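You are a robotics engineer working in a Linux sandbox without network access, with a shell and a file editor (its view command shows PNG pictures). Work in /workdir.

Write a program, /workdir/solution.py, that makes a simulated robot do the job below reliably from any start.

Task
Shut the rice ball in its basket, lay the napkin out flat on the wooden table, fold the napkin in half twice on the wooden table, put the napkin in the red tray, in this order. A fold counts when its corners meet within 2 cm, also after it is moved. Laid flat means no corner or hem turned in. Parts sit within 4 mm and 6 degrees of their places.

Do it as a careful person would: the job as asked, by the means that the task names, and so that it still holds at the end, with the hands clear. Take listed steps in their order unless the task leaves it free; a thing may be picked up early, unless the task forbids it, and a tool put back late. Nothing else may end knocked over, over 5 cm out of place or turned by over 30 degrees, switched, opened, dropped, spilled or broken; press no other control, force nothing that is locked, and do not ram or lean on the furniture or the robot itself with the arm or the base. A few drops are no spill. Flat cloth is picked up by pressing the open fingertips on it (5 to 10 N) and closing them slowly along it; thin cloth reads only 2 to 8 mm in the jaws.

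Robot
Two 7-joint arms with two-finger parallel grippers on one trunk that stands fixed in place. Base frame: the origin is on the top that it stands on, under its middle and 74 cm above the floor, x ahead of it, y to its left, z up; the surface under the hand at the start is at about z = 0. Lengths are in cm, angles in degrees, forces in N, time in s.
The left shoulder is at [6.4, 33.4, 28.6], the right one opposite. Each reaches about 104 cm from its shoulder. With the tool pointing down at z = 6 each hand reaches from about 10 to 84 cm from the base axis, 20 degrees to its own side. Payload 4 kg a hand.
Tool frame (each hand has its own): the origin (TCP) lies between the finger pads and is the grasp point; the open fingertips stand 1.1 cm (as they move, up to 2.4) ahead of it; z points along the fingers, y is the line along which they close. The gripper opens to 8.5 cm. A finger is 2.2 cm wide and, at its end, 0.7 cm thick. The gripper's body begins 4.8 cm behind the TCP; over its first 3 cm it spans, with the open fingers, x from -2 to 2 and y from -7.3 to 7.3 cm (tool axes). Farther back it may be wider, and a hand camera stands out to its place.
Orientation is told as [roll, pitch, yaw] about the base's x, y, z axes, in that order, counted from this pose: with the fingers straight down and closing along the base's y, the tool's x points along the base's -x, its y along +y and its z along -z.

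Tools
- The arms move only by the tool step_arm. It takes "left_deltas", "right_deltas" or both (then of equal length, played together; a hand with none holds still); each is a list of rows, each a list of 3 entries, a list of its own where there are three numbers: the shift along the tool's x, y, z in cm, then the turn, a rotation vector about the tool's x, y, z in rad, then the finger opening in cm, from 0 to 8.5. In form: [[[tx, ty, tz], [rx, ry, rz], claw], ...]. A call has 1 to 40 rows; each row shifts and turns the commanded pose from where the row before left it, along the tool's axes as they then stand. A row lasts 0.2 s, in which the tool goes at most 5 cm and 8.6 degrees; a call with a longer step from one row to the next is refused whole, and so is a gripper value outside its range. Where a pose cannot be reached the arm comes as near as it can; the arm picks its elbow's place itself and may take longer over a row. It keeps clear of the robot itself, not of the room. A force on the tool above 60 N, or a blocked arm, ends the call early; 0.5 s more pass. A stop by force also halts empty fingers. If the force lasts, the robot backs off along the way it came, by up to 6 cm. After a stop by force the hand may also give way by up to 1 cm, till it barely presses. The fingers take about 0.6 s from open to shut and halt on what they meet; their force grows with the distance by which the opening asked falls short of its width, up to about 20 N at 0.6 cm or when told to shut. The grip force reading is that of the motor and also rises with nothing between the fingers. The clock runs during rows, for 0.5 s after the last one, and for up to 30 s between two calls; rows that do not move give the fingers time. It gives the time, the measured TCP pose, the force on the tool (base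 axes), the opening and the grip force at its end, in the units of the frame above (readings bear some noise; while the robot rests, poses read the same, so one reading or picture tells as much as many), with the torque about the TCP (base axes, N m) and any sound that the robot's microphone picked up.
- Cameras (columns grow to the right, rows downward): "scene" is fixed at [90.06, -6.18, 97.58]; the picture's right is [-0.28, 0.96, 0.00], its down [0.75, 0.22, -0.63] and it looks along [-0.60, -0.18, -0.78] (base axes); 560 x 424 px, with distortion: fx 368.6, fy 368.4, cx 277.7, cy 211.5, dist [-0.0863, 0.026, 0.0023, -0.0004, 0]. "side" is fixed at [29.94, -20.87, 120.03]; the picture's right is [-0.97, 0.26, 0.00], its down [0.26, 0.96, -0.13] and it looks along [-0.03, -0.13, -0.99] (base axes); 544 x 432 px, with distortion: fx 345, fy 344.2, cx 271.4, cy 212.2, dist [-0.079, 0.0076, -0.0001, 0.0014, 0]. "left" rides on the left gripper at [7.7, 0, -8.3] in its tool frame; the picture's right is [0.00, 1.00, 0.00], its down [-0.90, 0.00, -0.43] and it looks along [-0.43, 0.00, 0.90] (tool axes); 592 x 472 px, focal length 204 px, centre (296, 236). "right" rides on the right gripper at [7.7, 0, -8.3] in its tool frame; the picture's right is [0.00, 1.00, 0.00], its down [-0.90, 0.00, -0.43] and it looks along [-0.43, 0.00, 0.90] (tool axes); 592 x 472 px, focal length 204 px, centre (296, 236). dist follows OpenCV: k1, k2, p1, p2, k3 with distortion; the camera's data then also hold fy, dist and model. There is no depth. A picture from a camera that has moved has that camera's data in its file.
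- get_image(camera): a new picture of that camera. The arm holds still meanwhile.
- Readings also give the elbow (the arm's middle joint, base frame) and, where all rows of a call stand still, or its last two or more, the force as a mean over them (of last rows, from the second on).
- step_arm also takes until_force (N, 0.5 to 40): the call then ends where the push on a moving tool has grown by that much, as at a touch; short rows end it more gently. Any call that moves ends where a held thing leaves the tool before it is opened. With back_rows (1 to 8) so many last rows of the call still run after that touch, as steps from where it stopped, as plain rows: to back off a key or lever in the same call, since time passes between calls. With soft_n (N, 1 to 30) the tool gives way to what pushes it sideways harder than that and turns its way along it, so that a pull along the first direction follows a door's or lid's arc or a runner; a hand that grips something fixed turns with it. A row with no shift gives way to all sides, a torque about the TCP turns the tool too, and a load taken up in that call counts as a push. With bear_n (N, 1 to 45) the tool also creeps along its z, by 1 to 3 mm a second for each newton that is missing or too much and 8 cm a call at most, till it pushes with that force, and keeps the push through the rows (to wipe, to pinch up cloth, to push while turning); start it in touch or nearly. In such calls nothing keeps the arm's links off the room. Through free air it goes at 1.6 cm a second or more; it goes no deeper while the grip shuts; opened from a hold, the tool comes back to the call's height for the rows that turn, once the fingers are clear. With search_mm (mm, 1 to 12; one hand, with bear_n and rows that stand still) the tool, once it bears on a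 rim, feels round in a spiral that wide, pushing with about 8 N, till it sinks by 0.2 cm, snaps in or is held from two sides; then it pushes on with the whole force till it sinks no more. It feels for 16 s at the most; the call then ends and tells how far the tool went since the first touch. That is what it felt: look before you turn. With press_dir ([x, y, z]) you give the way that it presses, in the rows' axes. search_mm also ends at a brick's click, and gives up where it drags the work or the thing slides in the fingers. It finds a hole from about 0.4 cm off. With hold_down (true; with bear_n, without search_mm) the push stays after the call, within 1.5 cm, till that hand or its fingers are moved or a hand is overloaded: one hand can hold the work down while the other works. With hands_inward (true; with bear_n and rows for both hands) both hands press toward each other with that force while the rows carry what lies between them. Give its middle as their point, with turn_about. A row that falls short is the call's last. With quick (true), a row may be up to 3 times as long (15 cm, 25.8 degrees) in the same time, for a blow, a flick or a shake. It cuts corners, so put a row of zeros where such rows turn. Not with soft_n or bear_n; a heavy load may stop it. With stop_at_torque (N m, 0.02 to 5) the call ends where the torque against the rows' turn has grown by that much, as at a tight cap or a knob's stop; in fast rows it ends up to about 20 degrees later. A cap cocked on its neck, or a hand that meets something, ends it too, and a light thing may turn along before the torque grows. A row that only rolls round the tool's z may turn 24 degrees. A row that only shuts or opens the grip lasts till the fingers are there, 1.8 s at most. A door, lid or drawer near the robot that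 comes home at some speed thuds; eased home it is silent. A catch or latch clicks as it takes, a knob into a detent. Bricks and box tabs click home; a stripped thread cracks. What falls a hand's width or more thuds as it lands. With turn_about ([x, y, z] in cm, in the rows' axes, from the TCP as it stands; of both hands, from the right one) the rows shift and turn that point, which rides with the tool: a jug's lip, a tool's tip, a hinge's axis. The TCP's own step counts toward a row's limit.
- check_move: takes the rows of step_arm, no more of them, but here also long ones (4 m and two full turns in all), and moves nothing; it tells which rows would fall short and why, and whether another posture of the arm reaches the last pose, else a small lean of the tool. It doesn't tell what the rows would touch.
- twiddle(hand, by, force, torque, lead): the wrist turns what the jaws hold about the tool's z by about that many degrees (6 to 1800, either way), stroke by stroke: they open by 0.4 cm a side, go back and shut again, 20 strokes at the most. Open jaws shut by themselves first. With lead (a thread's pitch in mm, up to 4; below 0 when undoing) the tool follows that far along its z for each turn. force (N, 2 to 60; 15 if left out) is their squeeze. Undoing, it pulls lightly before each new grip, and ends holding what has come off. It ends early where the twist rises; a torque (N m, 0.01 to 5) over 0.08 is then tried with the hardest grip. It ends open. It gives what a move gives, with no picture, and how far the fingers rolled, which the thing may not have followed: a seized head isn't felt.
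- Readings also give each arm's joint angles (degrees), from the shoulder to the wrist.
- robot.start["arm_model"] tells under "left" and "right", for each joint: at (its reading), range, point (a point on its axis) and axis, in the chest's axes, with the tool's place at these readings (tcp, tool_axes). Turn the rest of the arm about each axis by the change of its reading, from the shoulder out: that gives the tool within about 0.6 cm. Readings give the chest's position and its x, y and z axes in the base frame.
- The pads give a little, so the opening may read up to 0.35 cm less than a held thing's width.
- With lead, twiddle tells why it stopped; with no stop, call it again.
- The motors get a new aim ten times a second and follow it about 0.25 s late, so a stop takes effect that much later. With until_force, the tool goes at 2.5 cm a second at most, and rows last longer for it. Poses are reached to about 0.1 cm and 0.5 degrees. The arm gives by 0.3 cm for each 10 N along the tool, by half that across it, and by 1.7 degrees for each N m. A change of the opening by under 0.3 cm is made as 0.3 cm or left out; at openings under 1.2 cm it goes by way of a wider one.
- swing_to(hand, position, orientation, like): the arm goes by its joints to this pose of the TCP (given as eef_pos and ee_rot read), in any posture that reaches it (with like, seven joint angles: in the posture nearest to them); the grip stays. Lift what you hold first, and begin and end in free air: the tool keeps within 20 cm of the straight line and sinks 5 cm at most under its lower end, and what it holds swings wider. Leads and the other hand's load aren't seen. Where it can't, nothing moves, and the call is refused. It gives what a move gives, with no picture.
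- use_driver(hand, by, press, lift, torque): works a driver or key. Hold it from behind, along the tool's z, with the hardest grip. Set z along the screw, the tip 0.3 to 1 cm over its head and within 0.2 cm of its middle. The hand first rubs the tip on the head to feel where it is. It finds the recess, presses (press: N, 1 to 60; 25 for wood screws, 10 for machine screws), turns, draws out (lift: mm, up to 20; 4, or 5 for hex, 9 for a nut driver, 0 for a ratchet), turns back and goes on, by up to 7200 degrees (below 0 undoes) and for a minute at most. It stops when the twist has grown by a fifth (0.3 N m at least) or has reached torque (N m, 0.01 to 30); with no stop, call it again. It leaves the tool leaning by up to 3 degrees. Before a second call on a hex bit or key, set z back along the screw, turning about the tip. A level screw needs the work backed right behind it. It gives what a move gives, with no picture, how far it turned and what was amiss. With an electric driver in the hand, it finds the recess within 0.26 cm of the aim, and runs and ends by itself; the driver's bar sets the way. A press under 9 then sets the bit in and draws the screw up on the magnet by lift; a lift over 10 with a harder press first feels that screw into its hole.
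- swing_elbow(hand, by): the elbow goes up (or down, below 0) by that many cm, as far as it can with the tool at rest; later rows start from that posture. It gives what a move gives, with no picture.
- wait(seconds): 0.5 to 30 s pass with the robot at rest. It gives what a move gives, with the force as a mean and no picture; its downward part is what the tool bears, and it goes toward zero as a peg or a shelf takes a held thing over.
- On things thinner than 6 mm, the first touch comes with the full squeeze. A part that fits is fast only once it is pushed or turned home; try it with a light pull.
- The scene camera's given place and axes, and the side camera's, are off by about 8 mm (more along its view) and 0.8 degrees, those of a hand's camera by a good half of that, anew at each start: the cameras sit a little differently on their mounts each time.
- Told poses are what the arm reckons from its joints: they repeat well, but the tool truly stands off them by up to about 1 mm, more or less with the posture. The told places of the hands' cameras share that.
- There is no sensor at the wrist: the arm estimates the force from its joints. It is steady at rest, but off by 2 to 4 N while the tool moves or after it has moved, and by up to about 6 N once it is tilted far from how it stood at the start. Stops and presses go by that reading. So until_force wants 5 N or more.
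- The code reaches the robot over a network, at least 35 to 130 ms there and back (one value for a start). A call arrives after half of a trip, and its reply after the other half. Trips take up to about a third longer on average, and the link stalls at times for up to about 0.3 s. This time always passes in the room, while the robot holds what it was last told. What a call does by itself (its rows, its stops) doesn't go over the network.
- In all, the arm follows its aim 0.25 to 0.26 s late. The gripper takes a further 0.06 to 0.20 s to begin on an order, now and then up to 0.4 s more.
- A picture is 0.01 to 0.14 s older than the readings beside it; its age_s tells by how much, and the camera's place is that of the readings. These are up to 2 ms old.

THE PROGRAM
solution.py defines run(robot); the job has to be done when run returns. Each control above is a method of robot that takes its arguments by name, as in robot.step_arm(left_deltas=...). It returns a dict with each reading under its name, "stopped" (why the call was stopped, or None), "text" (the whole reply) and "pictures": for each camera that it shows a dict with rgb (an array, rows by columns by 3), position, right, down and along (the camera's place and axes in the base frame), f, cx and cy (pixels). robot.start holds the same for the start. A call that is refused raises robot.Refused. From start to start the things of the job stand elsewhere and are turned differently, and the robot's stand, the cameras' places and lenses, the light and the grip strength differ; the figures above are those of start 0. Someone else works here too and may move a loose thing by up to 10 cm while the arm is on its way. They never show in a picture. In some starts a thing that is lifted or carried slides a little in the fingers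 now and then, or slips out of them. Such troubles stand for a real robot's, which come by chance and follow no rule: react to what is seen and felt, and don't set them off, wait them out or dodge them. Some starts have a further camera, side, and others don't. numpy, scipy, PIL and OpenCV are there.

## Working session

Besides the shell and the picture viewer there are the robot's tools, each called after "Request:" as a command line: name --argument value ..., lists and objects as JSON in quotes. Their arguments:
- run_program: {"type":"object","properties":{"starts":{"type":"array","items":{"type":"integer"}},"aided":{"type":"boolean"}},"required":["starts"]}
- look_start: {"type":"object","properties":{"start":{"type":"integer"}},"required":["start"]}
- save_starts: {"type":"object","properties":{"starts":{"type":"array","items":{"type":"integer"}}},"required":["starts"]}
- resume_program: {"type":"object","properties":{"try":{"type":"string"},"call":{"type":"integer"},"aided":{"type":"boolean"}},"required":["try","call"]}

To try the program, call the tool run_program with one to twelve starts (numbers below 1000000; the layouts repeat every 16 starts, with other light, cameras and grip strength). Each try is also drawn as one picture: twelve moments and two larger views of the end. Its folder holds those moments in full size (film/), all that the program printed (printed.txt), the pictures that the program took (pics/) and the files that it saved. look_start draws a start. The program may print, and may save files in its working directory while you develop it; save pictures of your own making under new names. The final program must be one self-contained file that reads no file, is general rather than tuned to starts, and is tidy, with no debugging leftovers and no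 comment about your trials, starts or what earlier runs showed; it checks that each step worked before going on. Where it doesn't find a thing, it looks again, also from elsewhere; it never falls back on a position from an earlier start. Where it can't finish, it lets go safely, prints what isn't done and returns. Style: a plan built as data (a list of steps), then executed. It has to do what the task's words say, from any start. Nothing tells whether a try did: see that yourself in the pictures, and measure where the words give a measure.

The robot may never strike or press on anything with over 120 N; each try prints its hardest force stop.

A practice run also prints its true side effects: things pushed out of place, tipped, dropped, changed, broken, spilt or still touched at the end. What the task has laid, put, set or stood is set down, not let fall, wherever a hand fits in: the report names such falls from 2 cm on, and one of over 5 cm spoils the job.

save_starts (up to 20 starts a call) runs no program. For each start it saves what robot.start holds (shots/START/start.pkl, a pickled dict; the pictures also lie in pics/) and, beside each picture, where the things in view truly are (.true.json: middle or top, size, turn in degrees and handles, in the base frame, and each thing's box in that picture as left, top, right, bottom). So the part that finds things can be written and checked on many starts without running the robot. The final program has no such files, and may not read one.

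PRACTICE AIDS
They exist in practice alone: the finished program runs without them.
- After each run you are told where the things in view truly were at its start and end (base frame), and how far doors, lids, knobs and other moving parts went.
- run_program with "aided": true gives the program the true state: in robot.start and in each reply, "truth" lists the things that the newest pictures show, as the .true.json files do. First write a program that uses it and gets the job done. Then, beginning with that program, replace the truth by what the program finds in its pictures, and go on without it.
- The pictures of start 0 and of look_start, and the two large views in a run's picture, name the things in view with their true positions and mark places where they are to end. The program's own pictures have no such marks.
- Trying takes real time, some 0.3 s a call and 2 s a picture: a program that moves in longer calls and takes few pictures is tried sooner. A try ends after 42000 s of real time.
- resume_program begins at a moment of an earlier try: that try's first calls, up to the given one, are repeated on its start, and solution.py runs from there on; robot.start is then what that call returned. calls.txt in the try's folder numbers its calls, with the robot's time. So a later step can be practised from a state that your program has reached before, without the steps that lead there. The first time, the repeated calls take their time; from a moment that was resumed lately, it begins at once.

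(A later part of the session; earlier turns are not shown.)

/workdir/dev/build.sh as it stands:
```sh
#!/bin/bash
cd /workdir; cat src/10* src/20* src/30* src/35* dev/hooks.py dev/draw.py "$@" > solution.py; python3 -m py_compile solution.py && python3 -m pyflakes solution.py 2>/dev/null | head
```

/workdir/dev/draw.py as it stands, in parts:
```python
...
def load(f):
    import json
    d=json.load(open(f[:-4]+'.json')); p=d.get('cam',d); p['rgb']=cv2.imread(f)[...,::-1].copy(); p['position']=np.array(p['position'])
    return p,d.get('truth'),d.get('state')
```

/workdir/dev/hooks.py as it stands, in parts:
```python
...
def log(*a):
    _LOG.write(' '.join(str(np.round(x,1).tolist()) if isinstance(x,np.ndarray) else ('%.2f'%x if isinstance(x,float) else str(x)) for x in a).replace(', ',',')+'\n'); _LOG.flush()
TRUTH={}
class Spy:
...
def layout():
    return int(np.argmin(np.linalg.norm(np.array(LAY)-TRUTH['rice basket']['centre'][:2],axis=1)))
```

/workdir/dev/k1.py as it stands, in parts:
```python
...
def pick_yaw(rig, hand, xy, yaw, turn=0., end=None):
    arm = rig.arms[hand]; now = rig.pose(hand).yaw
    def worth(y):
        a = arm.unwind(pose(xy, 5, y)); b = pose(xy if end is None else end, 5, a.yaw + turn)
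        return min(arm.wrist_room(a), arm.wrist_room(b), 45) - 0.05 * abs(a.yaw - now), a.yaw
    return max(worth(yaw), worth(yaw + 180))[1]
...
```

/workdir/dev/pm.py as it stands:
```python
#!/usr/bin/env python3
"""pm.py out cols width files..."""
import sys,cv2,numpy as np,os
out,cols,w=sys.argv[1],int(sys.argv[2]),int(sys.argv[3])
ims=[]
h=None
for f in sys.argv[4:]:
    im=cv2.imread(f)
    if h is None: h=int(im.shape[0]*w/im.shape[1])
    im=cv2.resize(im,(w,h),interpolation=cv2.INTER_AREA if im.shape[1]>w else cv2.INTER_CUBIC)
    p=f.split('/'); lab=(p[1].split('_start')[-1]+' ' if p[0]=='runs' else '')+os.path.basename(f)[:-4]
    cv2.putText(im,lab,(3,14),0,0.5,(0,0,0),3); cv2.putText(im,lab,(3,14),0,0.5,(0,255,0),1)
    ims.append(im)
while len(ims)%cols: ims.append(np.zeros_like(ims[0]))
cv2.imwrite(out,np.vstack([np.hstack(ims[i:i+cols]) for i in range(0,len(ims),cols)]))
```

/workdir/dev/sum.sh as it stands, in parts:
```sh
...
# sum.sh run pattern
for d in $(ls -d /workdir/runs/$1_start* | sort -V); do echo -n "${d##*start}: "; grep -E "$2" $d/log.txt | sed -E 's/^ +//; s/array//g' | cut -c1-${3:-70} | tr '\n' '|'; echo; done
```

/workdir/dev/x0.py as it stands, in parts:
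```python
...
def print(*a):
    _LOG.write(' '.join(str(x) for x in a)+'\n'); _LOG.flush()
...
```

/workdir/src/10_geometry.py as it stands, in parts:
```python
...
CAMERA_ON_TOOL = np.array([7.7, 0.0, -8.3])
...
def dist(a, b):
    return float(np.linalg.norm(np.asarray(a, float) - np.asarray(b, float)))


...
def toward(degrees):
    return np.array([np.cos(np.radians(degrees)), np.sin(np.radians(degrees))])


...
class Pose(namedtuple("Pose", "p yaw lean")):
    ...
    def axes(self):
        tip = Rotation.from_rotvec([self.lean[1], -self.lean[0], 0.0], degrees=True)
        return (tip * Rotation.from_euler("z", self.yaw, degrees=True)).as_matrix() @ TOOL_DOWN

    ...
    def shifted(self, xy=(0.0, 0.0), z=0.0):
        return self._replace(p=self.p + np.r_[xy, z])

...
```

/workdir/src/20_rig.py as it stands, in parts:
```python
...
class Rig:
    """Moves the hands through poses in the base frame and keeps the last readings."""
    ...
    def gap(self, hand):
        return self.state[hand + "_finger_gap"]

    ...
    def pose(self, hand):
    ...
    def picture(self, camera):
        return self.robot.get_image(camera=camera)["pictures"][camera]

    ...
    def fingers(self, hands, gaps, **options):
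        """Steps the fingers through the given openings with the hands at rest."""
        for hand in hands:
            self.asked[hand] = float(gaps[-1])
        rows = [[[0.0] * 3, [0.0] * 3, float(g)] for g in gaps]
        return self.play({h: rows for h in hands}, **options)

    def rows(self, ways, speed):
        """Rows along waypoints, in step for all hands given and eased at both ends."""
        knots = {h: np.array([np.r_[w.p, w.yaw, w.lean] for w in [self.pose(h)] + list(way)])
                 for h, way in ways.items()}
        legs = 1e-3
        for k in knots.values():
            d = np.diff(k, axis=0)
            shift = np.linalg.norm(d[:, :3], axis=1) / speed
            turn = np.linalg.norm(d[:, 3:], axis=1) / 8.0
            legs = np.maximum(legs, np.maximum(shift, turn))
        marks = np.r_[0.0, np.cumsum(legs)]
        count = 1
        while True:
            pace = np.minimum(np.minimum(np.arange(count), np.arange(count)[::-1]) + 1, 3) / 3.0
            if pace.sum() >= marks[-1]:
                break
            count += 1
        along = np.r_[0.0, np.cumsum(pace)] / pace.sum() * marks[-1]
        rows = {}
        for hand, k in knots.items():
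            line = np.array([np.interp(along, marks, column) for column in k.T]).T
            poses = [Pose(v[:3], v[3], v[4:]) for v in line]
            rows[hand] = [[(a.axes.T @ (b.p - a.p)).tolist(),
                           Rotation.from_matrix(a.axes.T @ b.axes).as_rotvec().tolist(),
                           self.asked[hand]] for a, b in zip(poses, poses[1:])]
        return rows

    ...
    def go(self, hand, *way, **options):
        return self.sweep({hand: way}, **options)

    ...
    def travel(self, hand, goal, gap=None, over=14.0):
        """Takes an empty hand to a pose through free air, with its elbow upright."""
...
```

View /workdir/v/a.png

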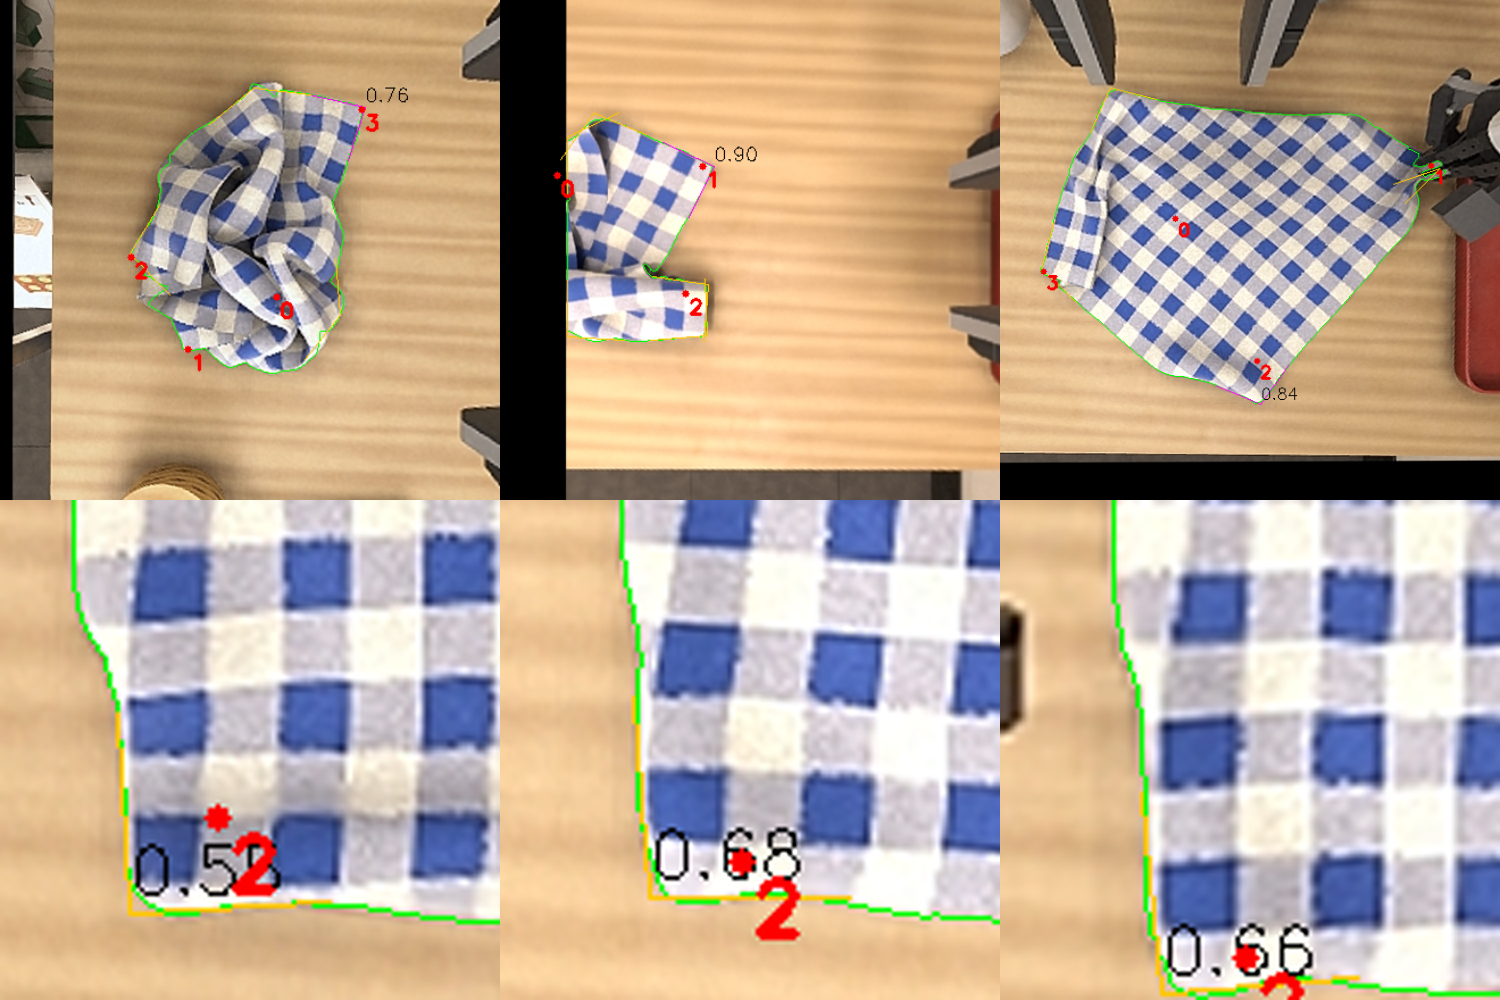

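```bash
cd /workdir && for s in 5 8 0 3; do echo == $s; awk '/^FLAT/{f=1} f' runs/008_start$s/log.txt | grep -E "NAP|PINCH|MISS|HELD" | sed -E 's/^ +//' | cut -c1-130; done
```

```text
== 5
PINCH [0.83,0.19] bias [0.8,0.0]
NAP pinched [[54.5,14.1,0.1],[18.9,15.1,0.1],[18.6,-15.4,0.1],[54.2,-17.6,0.1]] 0.88 top 2.00
NAP hung [[51.8,-21.3,1.1],[16.7,-20.7,0.3],[16.0,-21.4,2.3],[51.0,-23.3,1.1]] 0.12 top 18.60
HELD [0.8,0.19]
NAP laid [[52.1,-15.8,0.1],[16.5,-15.1,0.1],[16.0,-13.3,0.2],[51.6,-16.0,0.2]] 0.49 top 2.70
NAP opened [[52.1,-15.8,0.1],[16.5,-15.1,0.1],[16.0,-13.3,0.1],[51.6,-16.0,0.2]] 0.50 top 2.40
NAP f1 [[52.1,-15.8,0.1],[16.5,-15.2,0.1],[16.0,-13.4,0.1],[51.6,-16.0,0.2]] 0.50 top 1.60
MISS fold1 [1.9,0.5] top 1.60
PINCH [0.29,0.24] bias [0.7,0.2]
NAP pinched [[49.3,-17.6,0.1],[18.5,-14.1,0.1],[17.9,-11.9,0.2],[48.6,-17.8,0.2]] 0.43 top 2.30
NAP hung [[21.4,-23.0,0.9],[20.7,-21.6,1.0],[20.5,-20.8,1.2],[21.7,-23.2,1.6]] 0.07 top 18.90
HELD [0.29,0.24]
NAP laid [[24.9,-22.7,0.1],[24.6,-21.1,0.4],[24.5,-20.1,0.3],[27.3,-23.2,0.1]] 0.22 top 7.40
NAP opened [[24.9,-22.8,0.1],[24.7,-21.2,0.3],[24.5,-20.1,0.3],[27.3,-23.2,0.1]] 0.27 top 2.00
NAP f2 [[24.9,-22.8,0.1],[24.7,-21.2,0.3],[24.5,-20.1,0.3],[27.3,-23.2,0.1]] 0.27 top 2.00
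MISS fold2 [1.6,2.7,1.1,2.4,3.3,4.2] top 2.00
PINCH [0.32,0.64] bias [-0.4,0.1]
NAP pinched [[26.5,-22.4,0.1],[26.9,-20.7,0.5],[26.6,-18.0,0.4],[28.6,-22.9,0.1]] 0.21 top 3.60
NAP hung [[30.2,-4.9,2.2],[29.1,-3.6,2.5],[28.9,-1.2,2.6],[30.1,-5.7,3.6]] 0.05 top 18.80
HELD [0.24,0.64]
NAP laid [[30.3,-4.6,2.3],[29.5,-3.3,2.8],[30.0,-1.0,2.8],[30.9,-5.4,3.7]] 0.06 top 19.20
NAP opened [[29.8,-4.2,0.1],[27.8,-0.4,0.1],[28.9,0.6,0.7],[31.4,-3.1,0.4]] 0.19 top 5.20
NAP f3 [[29.8,-4.2,0.1],[27.8,-0.4,0.1],[28.9,0.6,0.7],[31.4,-3.1,0.4]] 0.19 top 5.20
MISS tray [4.3,4.9,1.6,2.0,4.5,4.5] top 5.20
== 8
PINCH [0.21,0.21] bias [1.4,1.5]
NAP pinched [[16.6,11.2,0.8],[52.0,12.6,0.4],[52.9,-17.4,0.1],[17.6,-18.5,1.0]] 0.85 top 2.30
NAP hung [[16.1,-21.7,2.5],[50.4,-20.3,1.6],[52.3,-19.6,2.3],[18.2,-23.8,1.6]] 0.12 top 18.60
HELD [0.21,0.21]
NAP laid [[16.4,-15.4,0.1],[52.0,-15.5,0.1],[53.4,-15.5,0.1],[18.1,-16.9,1.0]] 0.48 top 2.30
NAP opened [[16.4,-15.4,0.1],[52.0,-15.5,0.1],[53.4,-15.6,0.1],[18.1,-17.0,0.9]] 0.48 top 2.50
NAP f1 [[16.4,-15.4,0.1],[51.9,-15.6,0.1],[53.3,-15.7,0.1],[18.1,-17.0,0.9]] 0.50 top 2.60
MISS fold1 [2.5,1.4] top 2.60
PINCH [0.23,0.99] bias [1.1,2.7]
NAP pinched [[18.4,-14.5,0.1],[50.2,-16.5,0.1],[51.2,-16.7,0.1],[20.2,-15.8,1.0]] 0.43 top 2.60
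NAP hung [[19.1,-7.5,0.1],[31.1,-12.2,0.1],[22.2,-25.0,2.6],[17.9,-18.9,2.1]] 0.16 top 19.10
HELD [0.23,0.99]
NAP laid [[23.7,-4.5,0.1],[32.4,-13.1,0.1],[29.6,-25.0,0.3],[27.3,-20.0,0.5]] 0.30 top 3.40
NAP opened [[23.7,-4.5,0.1],[32.4,-13.1,0.1],[29.6,-25.0,0.3],[27.3,-20.0,0.5]] 0.30 top 3.40
NAP f2 [[23.6,-4.5,0.1],[32.3,-13.1,0.1],[29.6,-25.0,0.3],[27.4,-19.9,0.5]] 0.33 top 3.50
MISS fold2 [12.2,21.4,12.2,15.9,8.4,5.6] top 3.50
PINCH [0.69,0.21] bias [0.0,0.5]
NAP pinched [[31.1,1.8,2.4],[31.9,-10.9,0.1],[31.7,-25.4,0.3],[30.1,-8.7,3.1]] 0.27 top 4.80
NAP hung [[29.4,16.4,2.2],[26.0,11.1,0.5],[26.0,-8.1,7.2],[24.0,10.9,7.0]] 0.13 top 20.20
HELD [0.32,0.21]
NAP laid [[36.2,19.7,0.5],[28.0,11.1,0.8],[34.7,-7.7,0.8],[32.1,10.0,1.1]] 0.20 top 12.50
NAP opened [[36.1,20.0,0.5],[27.9,11.1,0.9],[35.4,-7.5,0.4],[32.0,9.9,0.8]] 0.21 top 12.10
NAP f3 [[36.1,20.1,0.5],[28.4,11.7,0.8],[35.5,-7.5,0.4],[32.1,9.7,0.9]] 0.25 top 7.20
MISS tray [11.4,27.6,20.5,11.1,4.2,17.5] top 7.20
== 0
PINCH [0.2,0.2] bias [1.0,2.6]
NAP pinched [[54.8,14.7,0.1],[20.4,16.6,0.2],[18.7,-15.4,0.6],[53.5,-16.9,0.2]] 0.90 top 1.50
NAP hung [[51.3,-21.4,1.0],[17.1,-20.1,0.7],[17.2,-21.1,0.8],[51.8,-21.5,1.1]] 0.09 top 18.60
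HELD [0.2,0.2]
NAP laid [[52.1,-16.0,1.0],[17.0,-16.6,0.1],[17.1,-17.2,0.7],[51.8,-17.2,0.8]] 0.49 top 1.80
NAP opened [[52.0,-16.0,1.0],[17.0,-16.7,0.1],[17.1,-17.2,0.7],[51.8,-17.2,0.8]] 0.50 top 1.70
NAP f1 [[52.0,-16.0,1.0],[17.0,-16.7,0.1],[17.1,-17.2,0.7],[51.8,-17.2,0.8]] 0.50 top 1.60
MISS fold1 [0.8,1.2] top 1.60
PINCH [0.92,1.16] bias [1.0,3.5]
NAP pinched [[50.2,-16.4,1.1],[19.1,-16.5,0.1],[19.2,-16.5,0.8],[49.6,-17.5,0.6]] 0.42 top 2.80
NAP hung [[30.6,-12.5,1.2],[20.2,-13.4,0.1],[20.4,-22.3,1.4],[22.2,-22.9,2.3]] 0.11 top 18.70
HELD [0.24,1.12]
NAP laid [[31.8,-13.4,0.4],[22.4,-8.3,0.1],[27.8,-21.5,1.2],[28.6,-22.3,0.1]] 0.28 top 3.30
NAP opened [[31.7,-13.4,0.4],[22.3,-8.2,0.1],[27.8,-21.7,1.1],[28.6,-22.4,0.1]] 0.28 top 3.30
NAP f2 [[31.7,-13.4,0.4],[22.3,-8.2,0.1],[27.8,-21.7,1.1],[28.6,-22.4,0.1]] 0.30 top 3.30
MISS fold2 [10.7,9.2,14.6,9.5,15.5,1.5] top 3.30
PINCH [0.4,0.0] bias [1.2,3.3]
NAP pinched [[32.3,-9.7,0.4],[31.9,1.4,0.1],[28.5,-6.8,1.6],[26.8,-16.7,0.1]] 0.22 top 3.80
== 3
PINCH [0.19,0.19] bias [-0.6,0.9]
NAP pinched [[16.1,-14.8,0.9],[15.8,13.0,1.1],[50.8,13.4,0.4],[51.2,-15.4,0.1]] 0.82 top 3.00
NAP hung [[15.9,-20.1,3.7],[17.2,-17.3,2.4],[51.0,-20.6,1.7],[50.0,-20.6,1.4]] 0.12 top 19.10
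HELD [0.19,0.19]
NAP laid [[15.9,-11.6,0.1],[18.6,-10.5,0.1],[51.6,-13.0,0.5],[50.7,-14.7,0.4]] 0.46 top 3.20
NAP opened [[16.1,-11.7,0.1],[18.7,-10.5,0.1],[51.5,-13.0,0.5],[50.7,-14.7,0.4]] 0.47 top 3.00
NAP f1 [[16.1,-11.7,0.1],[18.7,-10.5,0.1],[51.5,-13.0,0.5],[50.7,-14.7,0.4]] 0.49 top 1.70
MISS fold1 [2.9,1.9] top 1.70
PINCH [0.61,0.32] bias [0.0,1.0]
NAP pinched [[19.3,-11.9,1.4],[20.3,-10.3,0.1],[49.8,-13.7,0.6],[47.8,-15.8,0.3]] 0.42 top 3.20
NAP hung [[20.0,-20.0,1.0],[22.4,-18.7,1.6],[23.1,-20.5,0.3],[23.0,-22.6,2.1]] 0.09 top 18.80
HELD [0.24,0.32]
NAP laid [[24.6,-20.9,1.2],[25.9,-19.1,0.1],[26.1,-20.5,0.1],[28.9,-22.6,0.1]] 0.22 top 8.10
NAP opened [[24.7,-20.9,1.1],[26.1,-19.1,0.1],[26.2,-20.4,0.1],[29.0,-22.5,0.1]] 0.24 top 7.70
NAP f2 [[24.7,-20.9,1.1],[26.1,-19.1,0.1],[26.2,-20.4,0.1],[29.0,-22.5,0.1]] 0.25 top 5.00
MISS fold2 [2.5,1.9,1.3,4.7,4.5,3.5] top 5.00
PINCH [0.61,0.19] bias [0.3,0.9]
NAP pinched [[27.7,-19.6,0.7],[28.6,-17.6,0.1],[28.8,-18.9,0.1],[33.1,-21.6,0.1]] 0.17 top 4.40
NAP hung [[23.6,-6.2,7.7],[26.9,-7.1,7.6],[29.2,-4.4,6.8],[27.8,-5.9,10.0]] 0.09 top 19.10
HELD [0.16,0.19]
NAP laid [[25.5,-5.4,7.9],[28.5,-6.3,7.1],[30.9,-4.2,6.6],[29.9,-5.9,10.2]] 0.09 top 19.30
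NAP opened [[26.2,-6.2,0.1],[31.7,-5.7,0.1],[32.6,-4.9,0.3],[36.4,-5.4,0.1]] 0.16 top 6.70
NAP f3 [[26.2,-6.2,0.1],[31.7,-5.7,0.1],[32.6,-4.9,0.3],[36.4,-5.4,0.1]] 0.15 top 6.70
MISS tray [5.5,6.5,1.2,10.2,4.7,3.8] top 6.70
```

```bash
cd /workdir && for s in 1 6 2 7; do echo == $s; grep -E "^   (Q|A|D|PINCH|TIGHT|LOST|AGAIN)" runs/008_start$s/log.txt | sed -E 's/^ +//; s/bias.*//; s/The call.*//' | cut -c1-60 | tr '\n' '|'; echo; done; python3 dev/pm.py v/a.png 6 280 runs/008_start1/{u0a,u0b0,u0b1,u0b2,u0c,o0}.png $(ls runs/008_start1/u1*.png | sed -n '1p;2p;3p;4p;5p') runs/008_start1/o1.png $(ls runs/008_start6/u0*.png) runs/008_start6/o0.png $(ls runs/008_start6/u1*.png) runs/008_start6/o1.png runs/008_start2/u*.png runs/008_start7/u*.png
```

```text
== 1
Q [13.3,-65.6] blue 0|PINCH [0.2] |A 0.69 (1,1) way 1 turn -8.80|PINCH [0.48] |TIGHT from 23.50 to 24.44 most 38 stopped in row 5 (left han|D 0.73 (1,1)|PINCH [0.2] |TIGHT from 26.30 to 32.47 most 32.50 None [0.24,0.2] [array(|Q [26.4,13.1] blue 0|PINCH [0.27] |A 0.56 (1,1) way 1 turn 54.77|PINCH [0.27] |TIGHT from 23.92 to 28.94 most 38 stopped in row 10 (right h|Q [47.7,-15.1] blue 0|PINCH [0.32] |A 0.32 (1,0) way 1 turn 25.77|PINCH [0.27] |TIGHT from 26.11 to 33.66 most 38 stopped in row 13 (right h|
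== 6
Q [18.4,-79.2] blue 1|PINCH [0.56] |A 0.91 (0,0) way 1 turn 35.27|PINCH [0.73] |TIGHT from 27.19 to 30.99 most 38 stopped in row 9 (right ha|Q [50.4,-17.3] blue 1|PINCH [0.38] |A 0.25 (1,1) way 1 turn 139.11|PINCH [0.66] |TIGHT from 21.29 to 25.45 most 38 stopped in row 8 (right ha|D 0.92 (0,0)|PINCH [1.05] |TIGHT from 25.87 to 32.56 most 32.50 None [0.24,0.24] [array|AGAIN 0.12 0.62 way -1|PINCH [1.05,0.28] |TIGHT from 33.10 to 31.87 most 32 None [0.73,0.24] [array([-|
== 2
Q [13.5,-79.6] blue 1|PINCH [0.51] |
== 7
Q [14.4,-71.7] blue 1|PINCH [0.35] |
```

View /workdir/v/a.png

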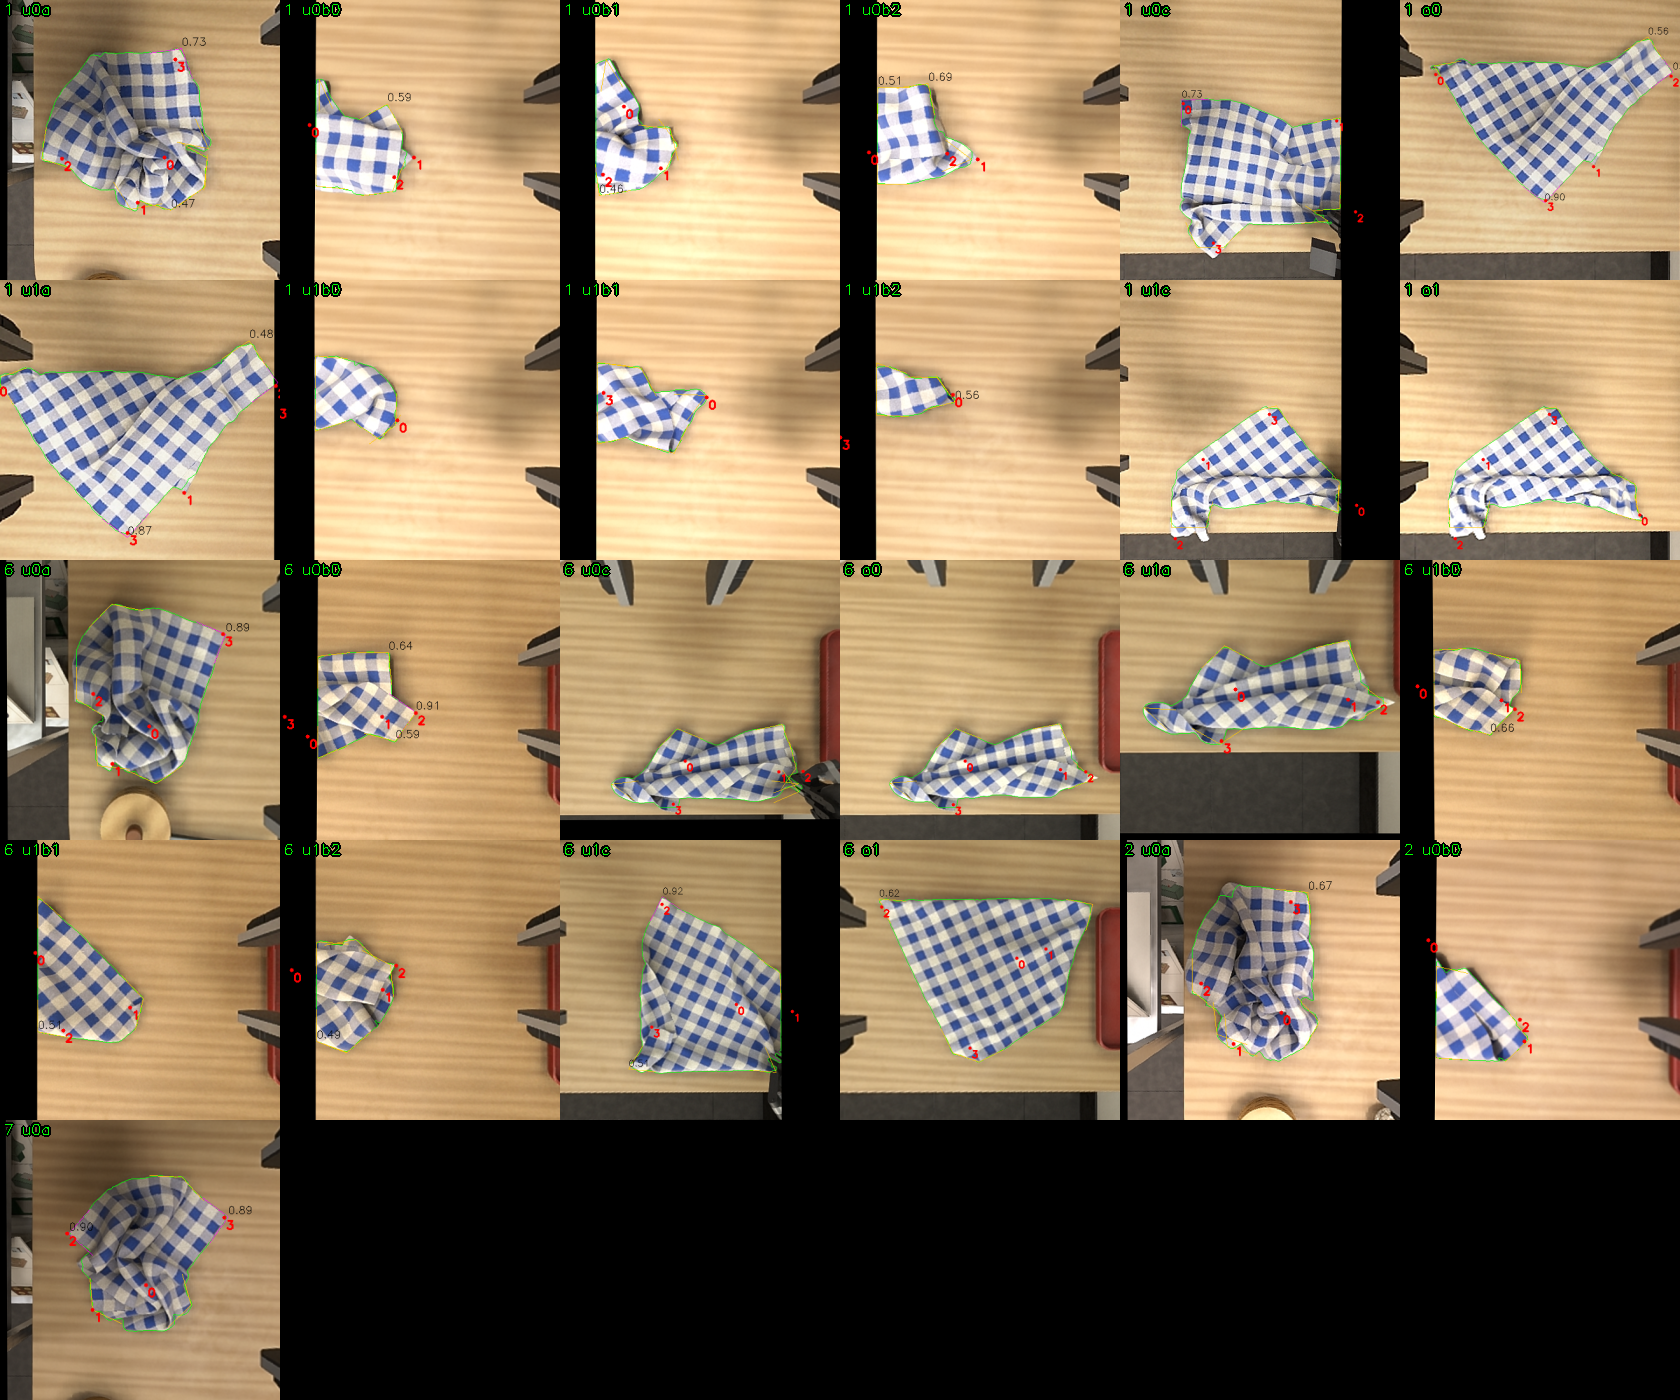

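```bash
cd /workdir && ls runs/002_start0 runs/003_start0 | tr '\n' ' '; python3 - <<'E'
import pickle,json,numpy as np
for n in range(16):
    st=pickle.load(open('shots/%d/start.pkl'%n,'rb'))
    T={t['name']:t for f in ('scene','left','right') for t in json.load(open('shots/%d/pics/000_%s.true.json'%(n,f)))['things']}
    f=lambda k:(T[k]['centre'],T[k]['tilt'],T[k]['size']) if k in T else None
    print(n,st['left_eef_pos'],st['left_ee_rot'][2],st['right_eef_pos'],st['right_ee_rot'][2],'tab',T['wooden table']['top'][:2],'ball',f('sticky rice ball')[:2],'lid',f('woven lid')[:2],'bas',f('rice basket')[0][:2],'brd',T['rice board']['centre'][:2],T['rice board']['yaw'],np.round(st['pictures']['scene']['position']),'side' in st['pictures'])
E
```

```text
runs/002_start0: calls.txt film film.png pics printed.txt solution.py  runs/003_start0: calls.txt film film.png pics printed.txt solution.py 0 [45.87, -3.44, 36.79] 0.0 [20.64, -78.15, 27.62] 0.0 tab [16.5, -22.5] ball ([53.8, -67.6, 2.8], 18) lid ([36.8, -77.9, 3.7], 10) bas [42.8, -52.2] brd [45.1, -74.0] 78.0 [90. -6. 98.] True
1 [45.97, -1.85, 36.72] 0.0 [34.97, -52.04, 34.72] 0.0 tab [16.5, -17.5] ball ([55.3, -66.9, 2.2], 2) lid ([43.1, -77.4, 3.6], 8) bas [45.5, -45.8] brd [47.2, -65.7] 82.0 [113.  14.  68.] TrueTraceback (most recent call last):
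  File "<stdin>", line 6, in <module>
KeyError: 'rice board'
```

```bash
cd /workdir && python3 - <<'E'
import pickle,json,numpy as np,glob
for n in range(20):
    st=pickle.load(open('shots/%d/start.pkl'%n,'rb'))
    T={t['name']:t for f in glob.glob('shots/%d/pics/*.true.json'%n) for t in json.load(open(f))['things']}
    f=lambda k:(T[k]['centre'],T[k]['tilt']) if k in T else None
    r=lambda v:np.round(v).astype(int).tolist()
    print(n,r(st['left_eef_pos']),r(st['right_eef_pos']),'tab',T['wooden table']['top'][:2],'ball',f('sticky rice ball'),'lid',f('woven lid'),'bas',f('rice basket')[0][:2],'brd',(r(T['rice board']['centre'][:2]),T['rice board']['yaw']) if 'rice board' in T else None,r(st['pictures']['scene']['position']),int('side' in st['pictures']))
E
python3 dev/pm.py v/a.png 4 420 shots/{1,2,3,5,6,7,10,11}/pics/000_scene.png
```

```text
0 [46, -3, 37] [21, -78, 28] tab [16.5, -22.5] ball ([53.8, -67.6, 2.8], 18) lid ([36.8, -77.9, 3.7], 10) bas [42.8, -52.2] brd ([45, -74], 78.0) [90, -6, 98] 1
1 [46, -2, 37] [35, -52, 35] tab [16.5, -17.5] ball ([55.3, -66.9, 2.2], 2) lid ([43.1, -77.4, 3.6], 8) bas [45.5, -45.8] brd ([47, -66], 82.0) [113, 14, 68] 1
2 [46, -7, 37] [7, -81, 26] tab [16.5, -27.5] ball ([36.9, -66.2, 2.2], 0) lid ([37.5, -85.1, 3.6], 7) bas [43.6, -55.7] brd None [87, 1, 91] 1
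3 [46, -2, 37] [21, -78, 26] tab [16.5, -22.5] ball ([44.6, -64.0, 3.2], 0) lid ([38.7, -77.8, 3.9], 11) bas [45.6, -49.8] brd ([42, -70], 90.0) [108, 3, 72] 1
4 [46, -4, 37] [21, -78, 26] tab [16.5, -22.5] ball ([50.7, -67.6, 3.2], 0) lid ([36.3, -75.2, 3.6], 8) bas [45.1, -48.1] brd ([46, -72], 74.0) [77, -84, 88] 1
5 [46, -6, 37] [17, -66, 36] tab [16.5, -22.5] ball ([44.7, -42.6, 2.2], 0) lid ([44.7, -75.7, 4.0], 0) bas [50.1, -52.0] brd ([43, -70], 85.0) [96, -46, 92] 1
6 [46, -2, 37] [7, -68, 35] tab [16.5, -27.5] ball ([45.7, -91.1, 2.7], 17) lid ([34.7, -87.6, 3.5], 7) bas [46.8, -57.5] brd None [101, -77, 84] 1
7 [46, -6, 37] [21, -78, 29] tab [16.5, -22.5] ball ([43.5, -64.8, 3.2], 0) lid ([37.5, -82.7, 3.6], 8) bas [46.9, -50.3] brd ([44, -73], 76.0) [111, -8, 130] 1
8 [46, -3, 37] [34, -53, 37] tab [16.5, -22.5] ball ([48.7, -63.7, 3.2], 0) lid ([40.3, -83.8, 3.6], 8) bas [43.1, -49.0] brd ([43, -70], 82.0) [63, -111, 81] 1
9 [46, -4, 37] [21, -78, 31] tab [16.5, -22.5] ball ([34.3, -62.6, 2.8], 21) lid ([42.9, -81.6, 3.7], 9) bas [47.6, -50.3] brd ([41, -70], 90.0) [110, -45, 85] 1
10 [46, -4, 37] [7, -81, 26] tab [16.5, -27.5] ball ([38.7, -68.2, 2.3], 2) lid ([38.1, -87.2, 3.6], 7) bas [46.6, -53.7] brd None [95, -34, 100] 1
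11 [37, -7, 37] [7, -81, 31] tab [11.5, -27.5] ball ([46.4, -71.5, 2.2], 0) lid ([33.0, -87.1, 3.6], 7) bas [43.1, -51.7] brd ([39, -77], 96.0) [108, -39, 77] 1
12 [46, -5, 37] [17, -66, 32] tab [16.5, -22.5] ball ([38.7, -60.2, 2.9], 23) lid ([41.2, -76.9, 3.6], 8) bas [50.1, -47.3] brd ([46, -67], 96.0) [102, -23, 88] 1
13 [45, -7, 34] [17, -66, 33] tab [16.5, -22.5] ball ([35.6, -70.7, 2.2], 0) lid ([48.5, -80.7, 3.7], 9) bas [44.1, -49.5] brd ([46, -70], 90.0) [113, -20, 81] 1
14 [46, -5, 37] [17, -66, 32] tab [16.5, -22.5] ball ([39.0, -59.2, 2.2], 0) lid ([41.7, -77.0, 3.8], 10) bas [44.6, -47.0] brd ([47, -70], 86.0) [89, -8, 94] 1
15 [46, -2, 37] [17, -66, 35] tab [16.5, -22.5] ball ([34.5, -63.5, 3.2], 0) lid ([35.6, -81.6, 3.6], 7) bas [50.4, -50.7] brd ([41, -71], 103.0) [99, 5, 83] 1
16 [46, -5, 37] [7, -68, 31] tab [16.5, -22.5] ball ([53.8, -67.6, 2.8], 18) lid ([36.8, -77.9, 3.7], 10) bas [42.8, -52.2] brd None [68, -131, 102] 1
17 [45, -8, 36] [21, -78, 28] tab [16.5, -17.5] ball ([55.3, -66.9, 2.2], 2) lid ([43.1, -77.4, 3.6], 8) bas [45.5, -45.8] brd ([47, -66], 82.0) [117, -26, 78] 1
18 [54, -3, 29] [17, -66, 34] tab [16.5, -27.5] ball ([36.9, -66.2, 2.2], 0) lid ([37.5, -85.1, 3.6], 7) bas [43.6, -55.7] brd None [100, -105, 112] 1
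19 [54, -1, 28] [17, -66, 35] tab [16.5, -22.5] ball ([44.6, -64.0, 3.2], 0) lid ([38.7, -77.8, 3.9], 11) bas [45.6, -49.8] brd ([42, -70], 90.0) [99, 5, 84] 1
```

View /workdir/v/a.png

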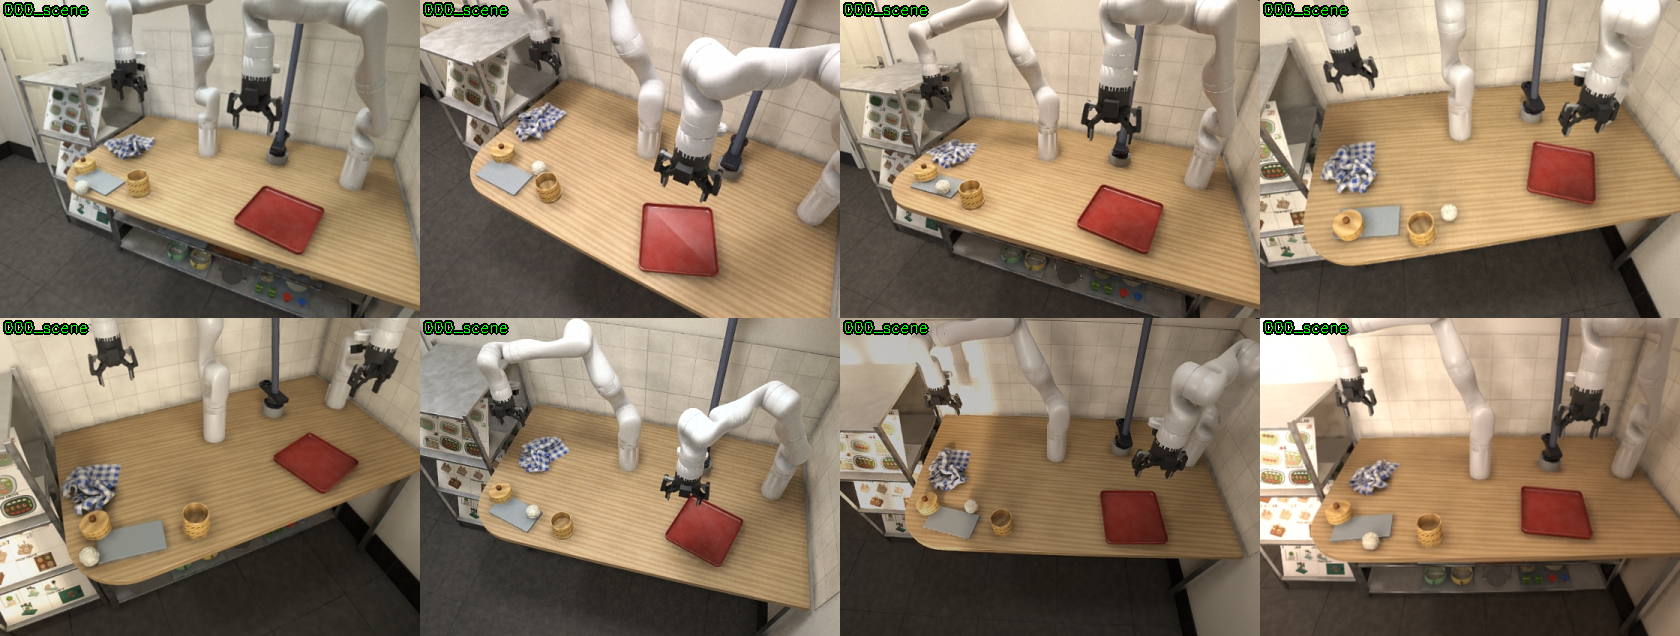

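```bash
cd /workdir && python3 - <<'E'
import re
s=open('src/20_rig.py').read()
old='''        knots = {h: np.array([np.r_[w.p, w.yaw, w.lean] for w in [self.pose(h)] + list(way)])
                 for h, way in ways.items()}
'''
new='''        knots = {h: np.array([np.r_[w.p, w.yaw, w.lean] for w in [self.pose(h), *map(self.arms[h].unwind, way)]])
                 for h, way in ways.items()}
'''
assert old in s
open('src/20_rig.py','w').write(s.replace(old,new))
E
cat > dev/e8.py <<'E'
def cam_pose(xy,h,yaw,lean=0.):
    at=pose(xy,h,yaw,-lean*toward(yaw)); return at._replace(p=at.p-at.axes@CAMERA_ON_TOOL)
def tr(tag,*names):
    log('   TR',tag,*[(n,TRUTH[n]['centre'],TRUTH[n]['tilt'],TRUTH[n]['yaw'],TRUTH[n]['foot_top_z']) for n in names])
def run(robot):
    robot=Spy(robot); rig=Rig(robot); L=layout(); T=TRUTH; B,LD,K='sticky rice ball','woven lid','rice basket'
    rig.travel('left',cam_pose([36,20],45,90+0*L,8)); rig.picture('left')
    rig.travel('right',cam_pose([42,-68],45,0,12)); rig.picture('right')
    C=lambda n:np.array(T[n]['centre'])
    for yaw in (0,180):
        for n,h in ((K,27),(B,24),(LD,25)):
            rig.travel('right',cam_pose(C(n)[:2]+toward(yaw)*2,h,yaw)); rig.picture('right')
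    b=C(B); others=[C(K),C(LD)]
    yaw=max(range(0,180,15),key=lambda y:min(dist(b[:2]+k*toward(y+90)*5,o[:2]) for o in others for k in (1,-1)))
    yaw=pick_yaw(rig,'right',b,yaw)
    rig.travel('right',pose(b,14,yaw),gap=7.5); rig.go('right',pose(b,b[2]+1.3+(L%2)*0.5,yaw),speed=2.5); rig.picture('right'); tr('at',B)
    for g in np.arange(6.0,4.0,-0.3):
        rig.fingers(['right'],[g]*3)
        if rig.gap('right')-g>0.15 or g<(5.2,4.9,4.6)[L%3]: break
    rig.picture('right'); tr('grip',B)
    rig.go('right',pose(b,17,yaw),speed=3); rig.picture('right'); tr('up',B)
    k=C(K); rig.go('right',pose(k,17,yaw),pose(k,12,yaw),speed=3); rig.picture('right'); tr('over',B,K)
    rig.go('right',pose(k,3.5,yaw),speed=0.5,until_force=5.); rig.picture('right'); rig.picture('scene'); tr('in',B,K)
    rig.fingers(['right'],[5.9]*4); rig.picture('right'); tr('open',B,K)
    rig.go('right',pose(k,17,yaw),speed=2); rig.picture('right'); tr('out',B,K)
    l=C(LD); log('LID',T[LD]); yaw=rig.pose('right').yaw
    rig.travel('right',pose(l,14,yaw),gap=5); rig.go('right',pose(l,l[2]+3.3,yaw),speed=2.5); rig.picture('right')
    rig.fingers(['right'],[0]*4); rig.picture('right'); tr('grip',LD)
    rig.go('right',pose(l,19,yaw),speed=3); rig.picture('right'); tr('up',LD)
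    off=C(LD)-rig.pose('right').p; k=C(K)
    rig.go('right',pose(k[:2]-off[:2],19,yaw),pose(k[:2]-off[:2],16,yaw),speed=3); rig.picture('right'); rig.picture('scene'); tr('over',LD,K)
    rig.go('right',pose(k[:2]-off[:2],9,yaw),speed=0.5,until_force=6.); rig.picture('right'); tr('touch',LD,K)
    rig.fingers(['right'],[0]*8,bear_n=12.); rig.picture('right'); tr('bear',LD,K)
    rig.fingers(['right'],[5]*2); rig.go('right',rig.pose('right').shifted(z=10)); rig.picture('right'); tr('end',LD,K,B)
    for yaw in (180,0): rig.travel('right',cam_pose(k[:2]+toward(yaw)*2,30,yaw)); rig.picture('right')
E
dev/build.sh dev/k1.py dev/e8.py && python3 dev/mock.py 0
```

```text
swing right call 11
swing right call 56
done 81.8 58
```

Request:
run_program --starts '[0,5,6,9]' --aided true

```text
start 0: the program ran to its end; ended at 83 s after 58 calls; force stops 0; side effects: none; picture: runs/009_start0/film.png
truly, at the start (base frame, cm): rice basket middle [42.8, -52.2, 4.0], turned 108.0 degrees; sticky rice ball middle [53.8, -67.6, 2.8], turned 100.0 degrees; woven lid middle [36.8, -77.9, 3.7], turned -43.0 degrees; napkin middle [16.2, -72.6, 1.8], its own corners [[19.8, -67.7, 0.1], [25.5, -76.9, 1.8], [16.2, -82.4, 0.1], [0.8, -65.4, 0.2]], 35% lying open; wooden table top [16.5, -22.5, 0.0], turned -90.0 degrees; rice tray top [35.7, 5.5, 0.4], turned 95.0 degrees; rice board middle [45.1, -74.0, 0.5], turned 78.0 degrees; red tray middle [35.7, 5.5, 1.0], turned 95.0 degrees
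truly, at the end (base frame, cm): rice basket middle [42.2, -51.6, 4.0], turned 107.0 degrees; sticky rice ball middle [49.0, -59.3, 2.7], turned 62.0 degrees; woven lid middle [42.2, -51.6, 7.6], turned -45.0 degrees; napkin middle [16.2, -72.6, 1.8], its own corners [[19.8, -67.7, 0.1], [25.5, -76.9, 1.8], [16.2, -82.4, 0.1], [0.8, -65.4, 0.2]], 35% lying open; wooden table top [16.5, -22.5, 0.0], turned -90.0 degrees; rice tray top [35.7, 5.5, 0.4], turned 95.0 degrees; rice board middle [45.1, -74.0, 0.5], turned 78.0 degrees; red tray middle [35.7, 5.5, 1.0], turned 95.0 degrees

start 5: the program ran to its end; ended at 84 s after 59 calls; force stops 0; side effects: none; picture: runs/009_start5/film.png
truly, at the start (base frame, cm): rice basket middle [50.1, -52.0, 4.0], turned 79.0 degrees; sticky rice ball middle [44.7, -42.6, 2.2], turned 94.0 degrees; woven lid middle [44.7, -75.7, 4.0], turned -74.0 degrees; napkin middle [19.9, -77.2, 1.8], its own corners [[23.6, -72.8, 0.1], [30.3, -80.8, 1.0], [21.9, -85.2, 0.1], [5.3, -68.8, 0.1]], 34% lying open; wooden table top [16.5, -22.5, 0.0], turned -90.0 degrees; rice tray top [33.1, 2.4, 0.4], turned 67.0 degrees; red tray middle [33.1, 2.4, 1.0], turned 67.0 degrees; rice board middle [43.1, -69.9, 0.5], turned 85.0 degrees
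truly, at the end (base frame, cm): rice basket middle [51.3, -51.3, 4.0], turned 82.0 degrees; sticky rice ball middle [51.7, -50.8, 5.6], turned 96.0 degrees; woven lid middle [51.4, -51.3, 7.6], turned -70.0 degrees; napkin middle [19.9, -77.2, 1.8], its own corners [[23.6, -72.8, 0.1], [30.3, -80.8, 1.0], [21.9, -85.2, 0.1], [5.3, -68.8, 0.1]], 34% lying open; wooden table top [16.5, -22.5, 0.0], turned -90.0 degrees; rice tray top [33.1, 2.4, 0.4], turned 67.0 degrees; rice board middle [43.1, -69.9, 0.5], turned 85.0 degrees; red tray middle [33.1, 2.4, 1.0], turned 67.0 degrees

start 6: the program ran to its end; ended at 79 s after 57 calls; force stops 0; side effects: none; picture: runs/009_start6/film.png
truly, at the start (base frame, cm): rice basket middle [46.8, -57.5, 4.0], turned 9.0 degrees; sticky rice ball middle [45.7, -91.1, 2.7], turned 2.0 degrees; woven lid middle [34.7, -87.6, 3.5], turned 172.0 degrees; napkin middle [17.7, -86.9, 1.8], its own corners [[21.8, -85.5, 0.1], [27.7, -91.3, 1.3], [16.7, -94.3, 0.1], [7.3, -73.9, 0.1]], 34% lying open; wooden table top [16.5, -27.5, 0.0], turned -90.0 degrees; rice tray top [37.0, -2.8, 0.4], turned 107.0 degrees; red tray middle [37.0, -2.8, 1.0], turned 107.0 degrees
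truly, at the end (base frame, cm): rice basket middle [46.9, -57.5, 4.0], turned 9.0 degrees; sticky rice ball middle [47.0, -56.8, 5.6], turned 5.0 degrees; woven lid middle [46.9, -57.5, 7.6], turned 167.0 degrees; napkin middle [17.7, -86.9, 1.8], its own corners [[21.8, -85.5, 0.1], [27.7, -91.3, 1.3], [16.7, -94.3, 0.1], [7.3, -73.9, 0.1]], 34% lying open; wooden table top [16.5, -27.5, 0.0], turned -90.0 degrees; rice tray top [37.0, -2.8, 0.4], turned 107.0 degrees; rice board middle [43.8, -78.3, 0.5], turned 82.0 degrees

start 9: the program ran to its end; ended at 80 s after 58 calls; force stops 0; side effects: none; picture: runs/009_start9/film.png
truly, at the start (base frame, cm): rice basket middle [47.6, -50.3, 4.0], turned 71.0 degrees; sticky rice ball middle [34.3, -62.6, 2.8], turned 140.0 degrees; woven lid middle [42.9, -81.6, 3.7], turned -61.0 degrees; napkin middle [22.9, -78.9, 1.9], its own corners [[25.2, -76.0, 0.1], [30.4, -81.4, 0.1], [21.3, -89.6, 0.1], [10.5, -69.2, 0.1]], 33% lying open; wooden table top [16.5, -22.5, 0.0], turned -90.0 degrees; rice tray top [39.4, 4.1, 0.4], turned 102.0 degrees; rice board middle [41.2, -69.9, 0.5], turned 90.0 degrees; red tray middle [39.4, 4.1, 1.0], turned 102.0 degrees
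truly, at the end (base frame, cm): rice basket middle [47.4, -51.1, 4.0], turned 75.0 degrees; sticky rice ball middle [47.6, -50.5, 5.6], turned 143.0 degrees; woven lid middle [47.6, -51.1, 7.6], turned -68.0 degrees; napkin middle [22.9, -78.9, 1.9], its own corners [[25.2, -76.0, 0.1], [30.4, -81.4, 0.1], [21.3, -89.6, 0.1], [10.5, -69.2, 0.1]], 33% lying open; wooden table top [16.5, -22.5, 0.0], turned -90.0 degrees; rice tray top [39.4, 4.1, 0.4], turned 102.0 degrees; rice board middle [41.2, -69.9, 0.5], turned 90.0 degrees; red tray middle [39.4, 4.1, 1.0], turned 102.0 degrees
```

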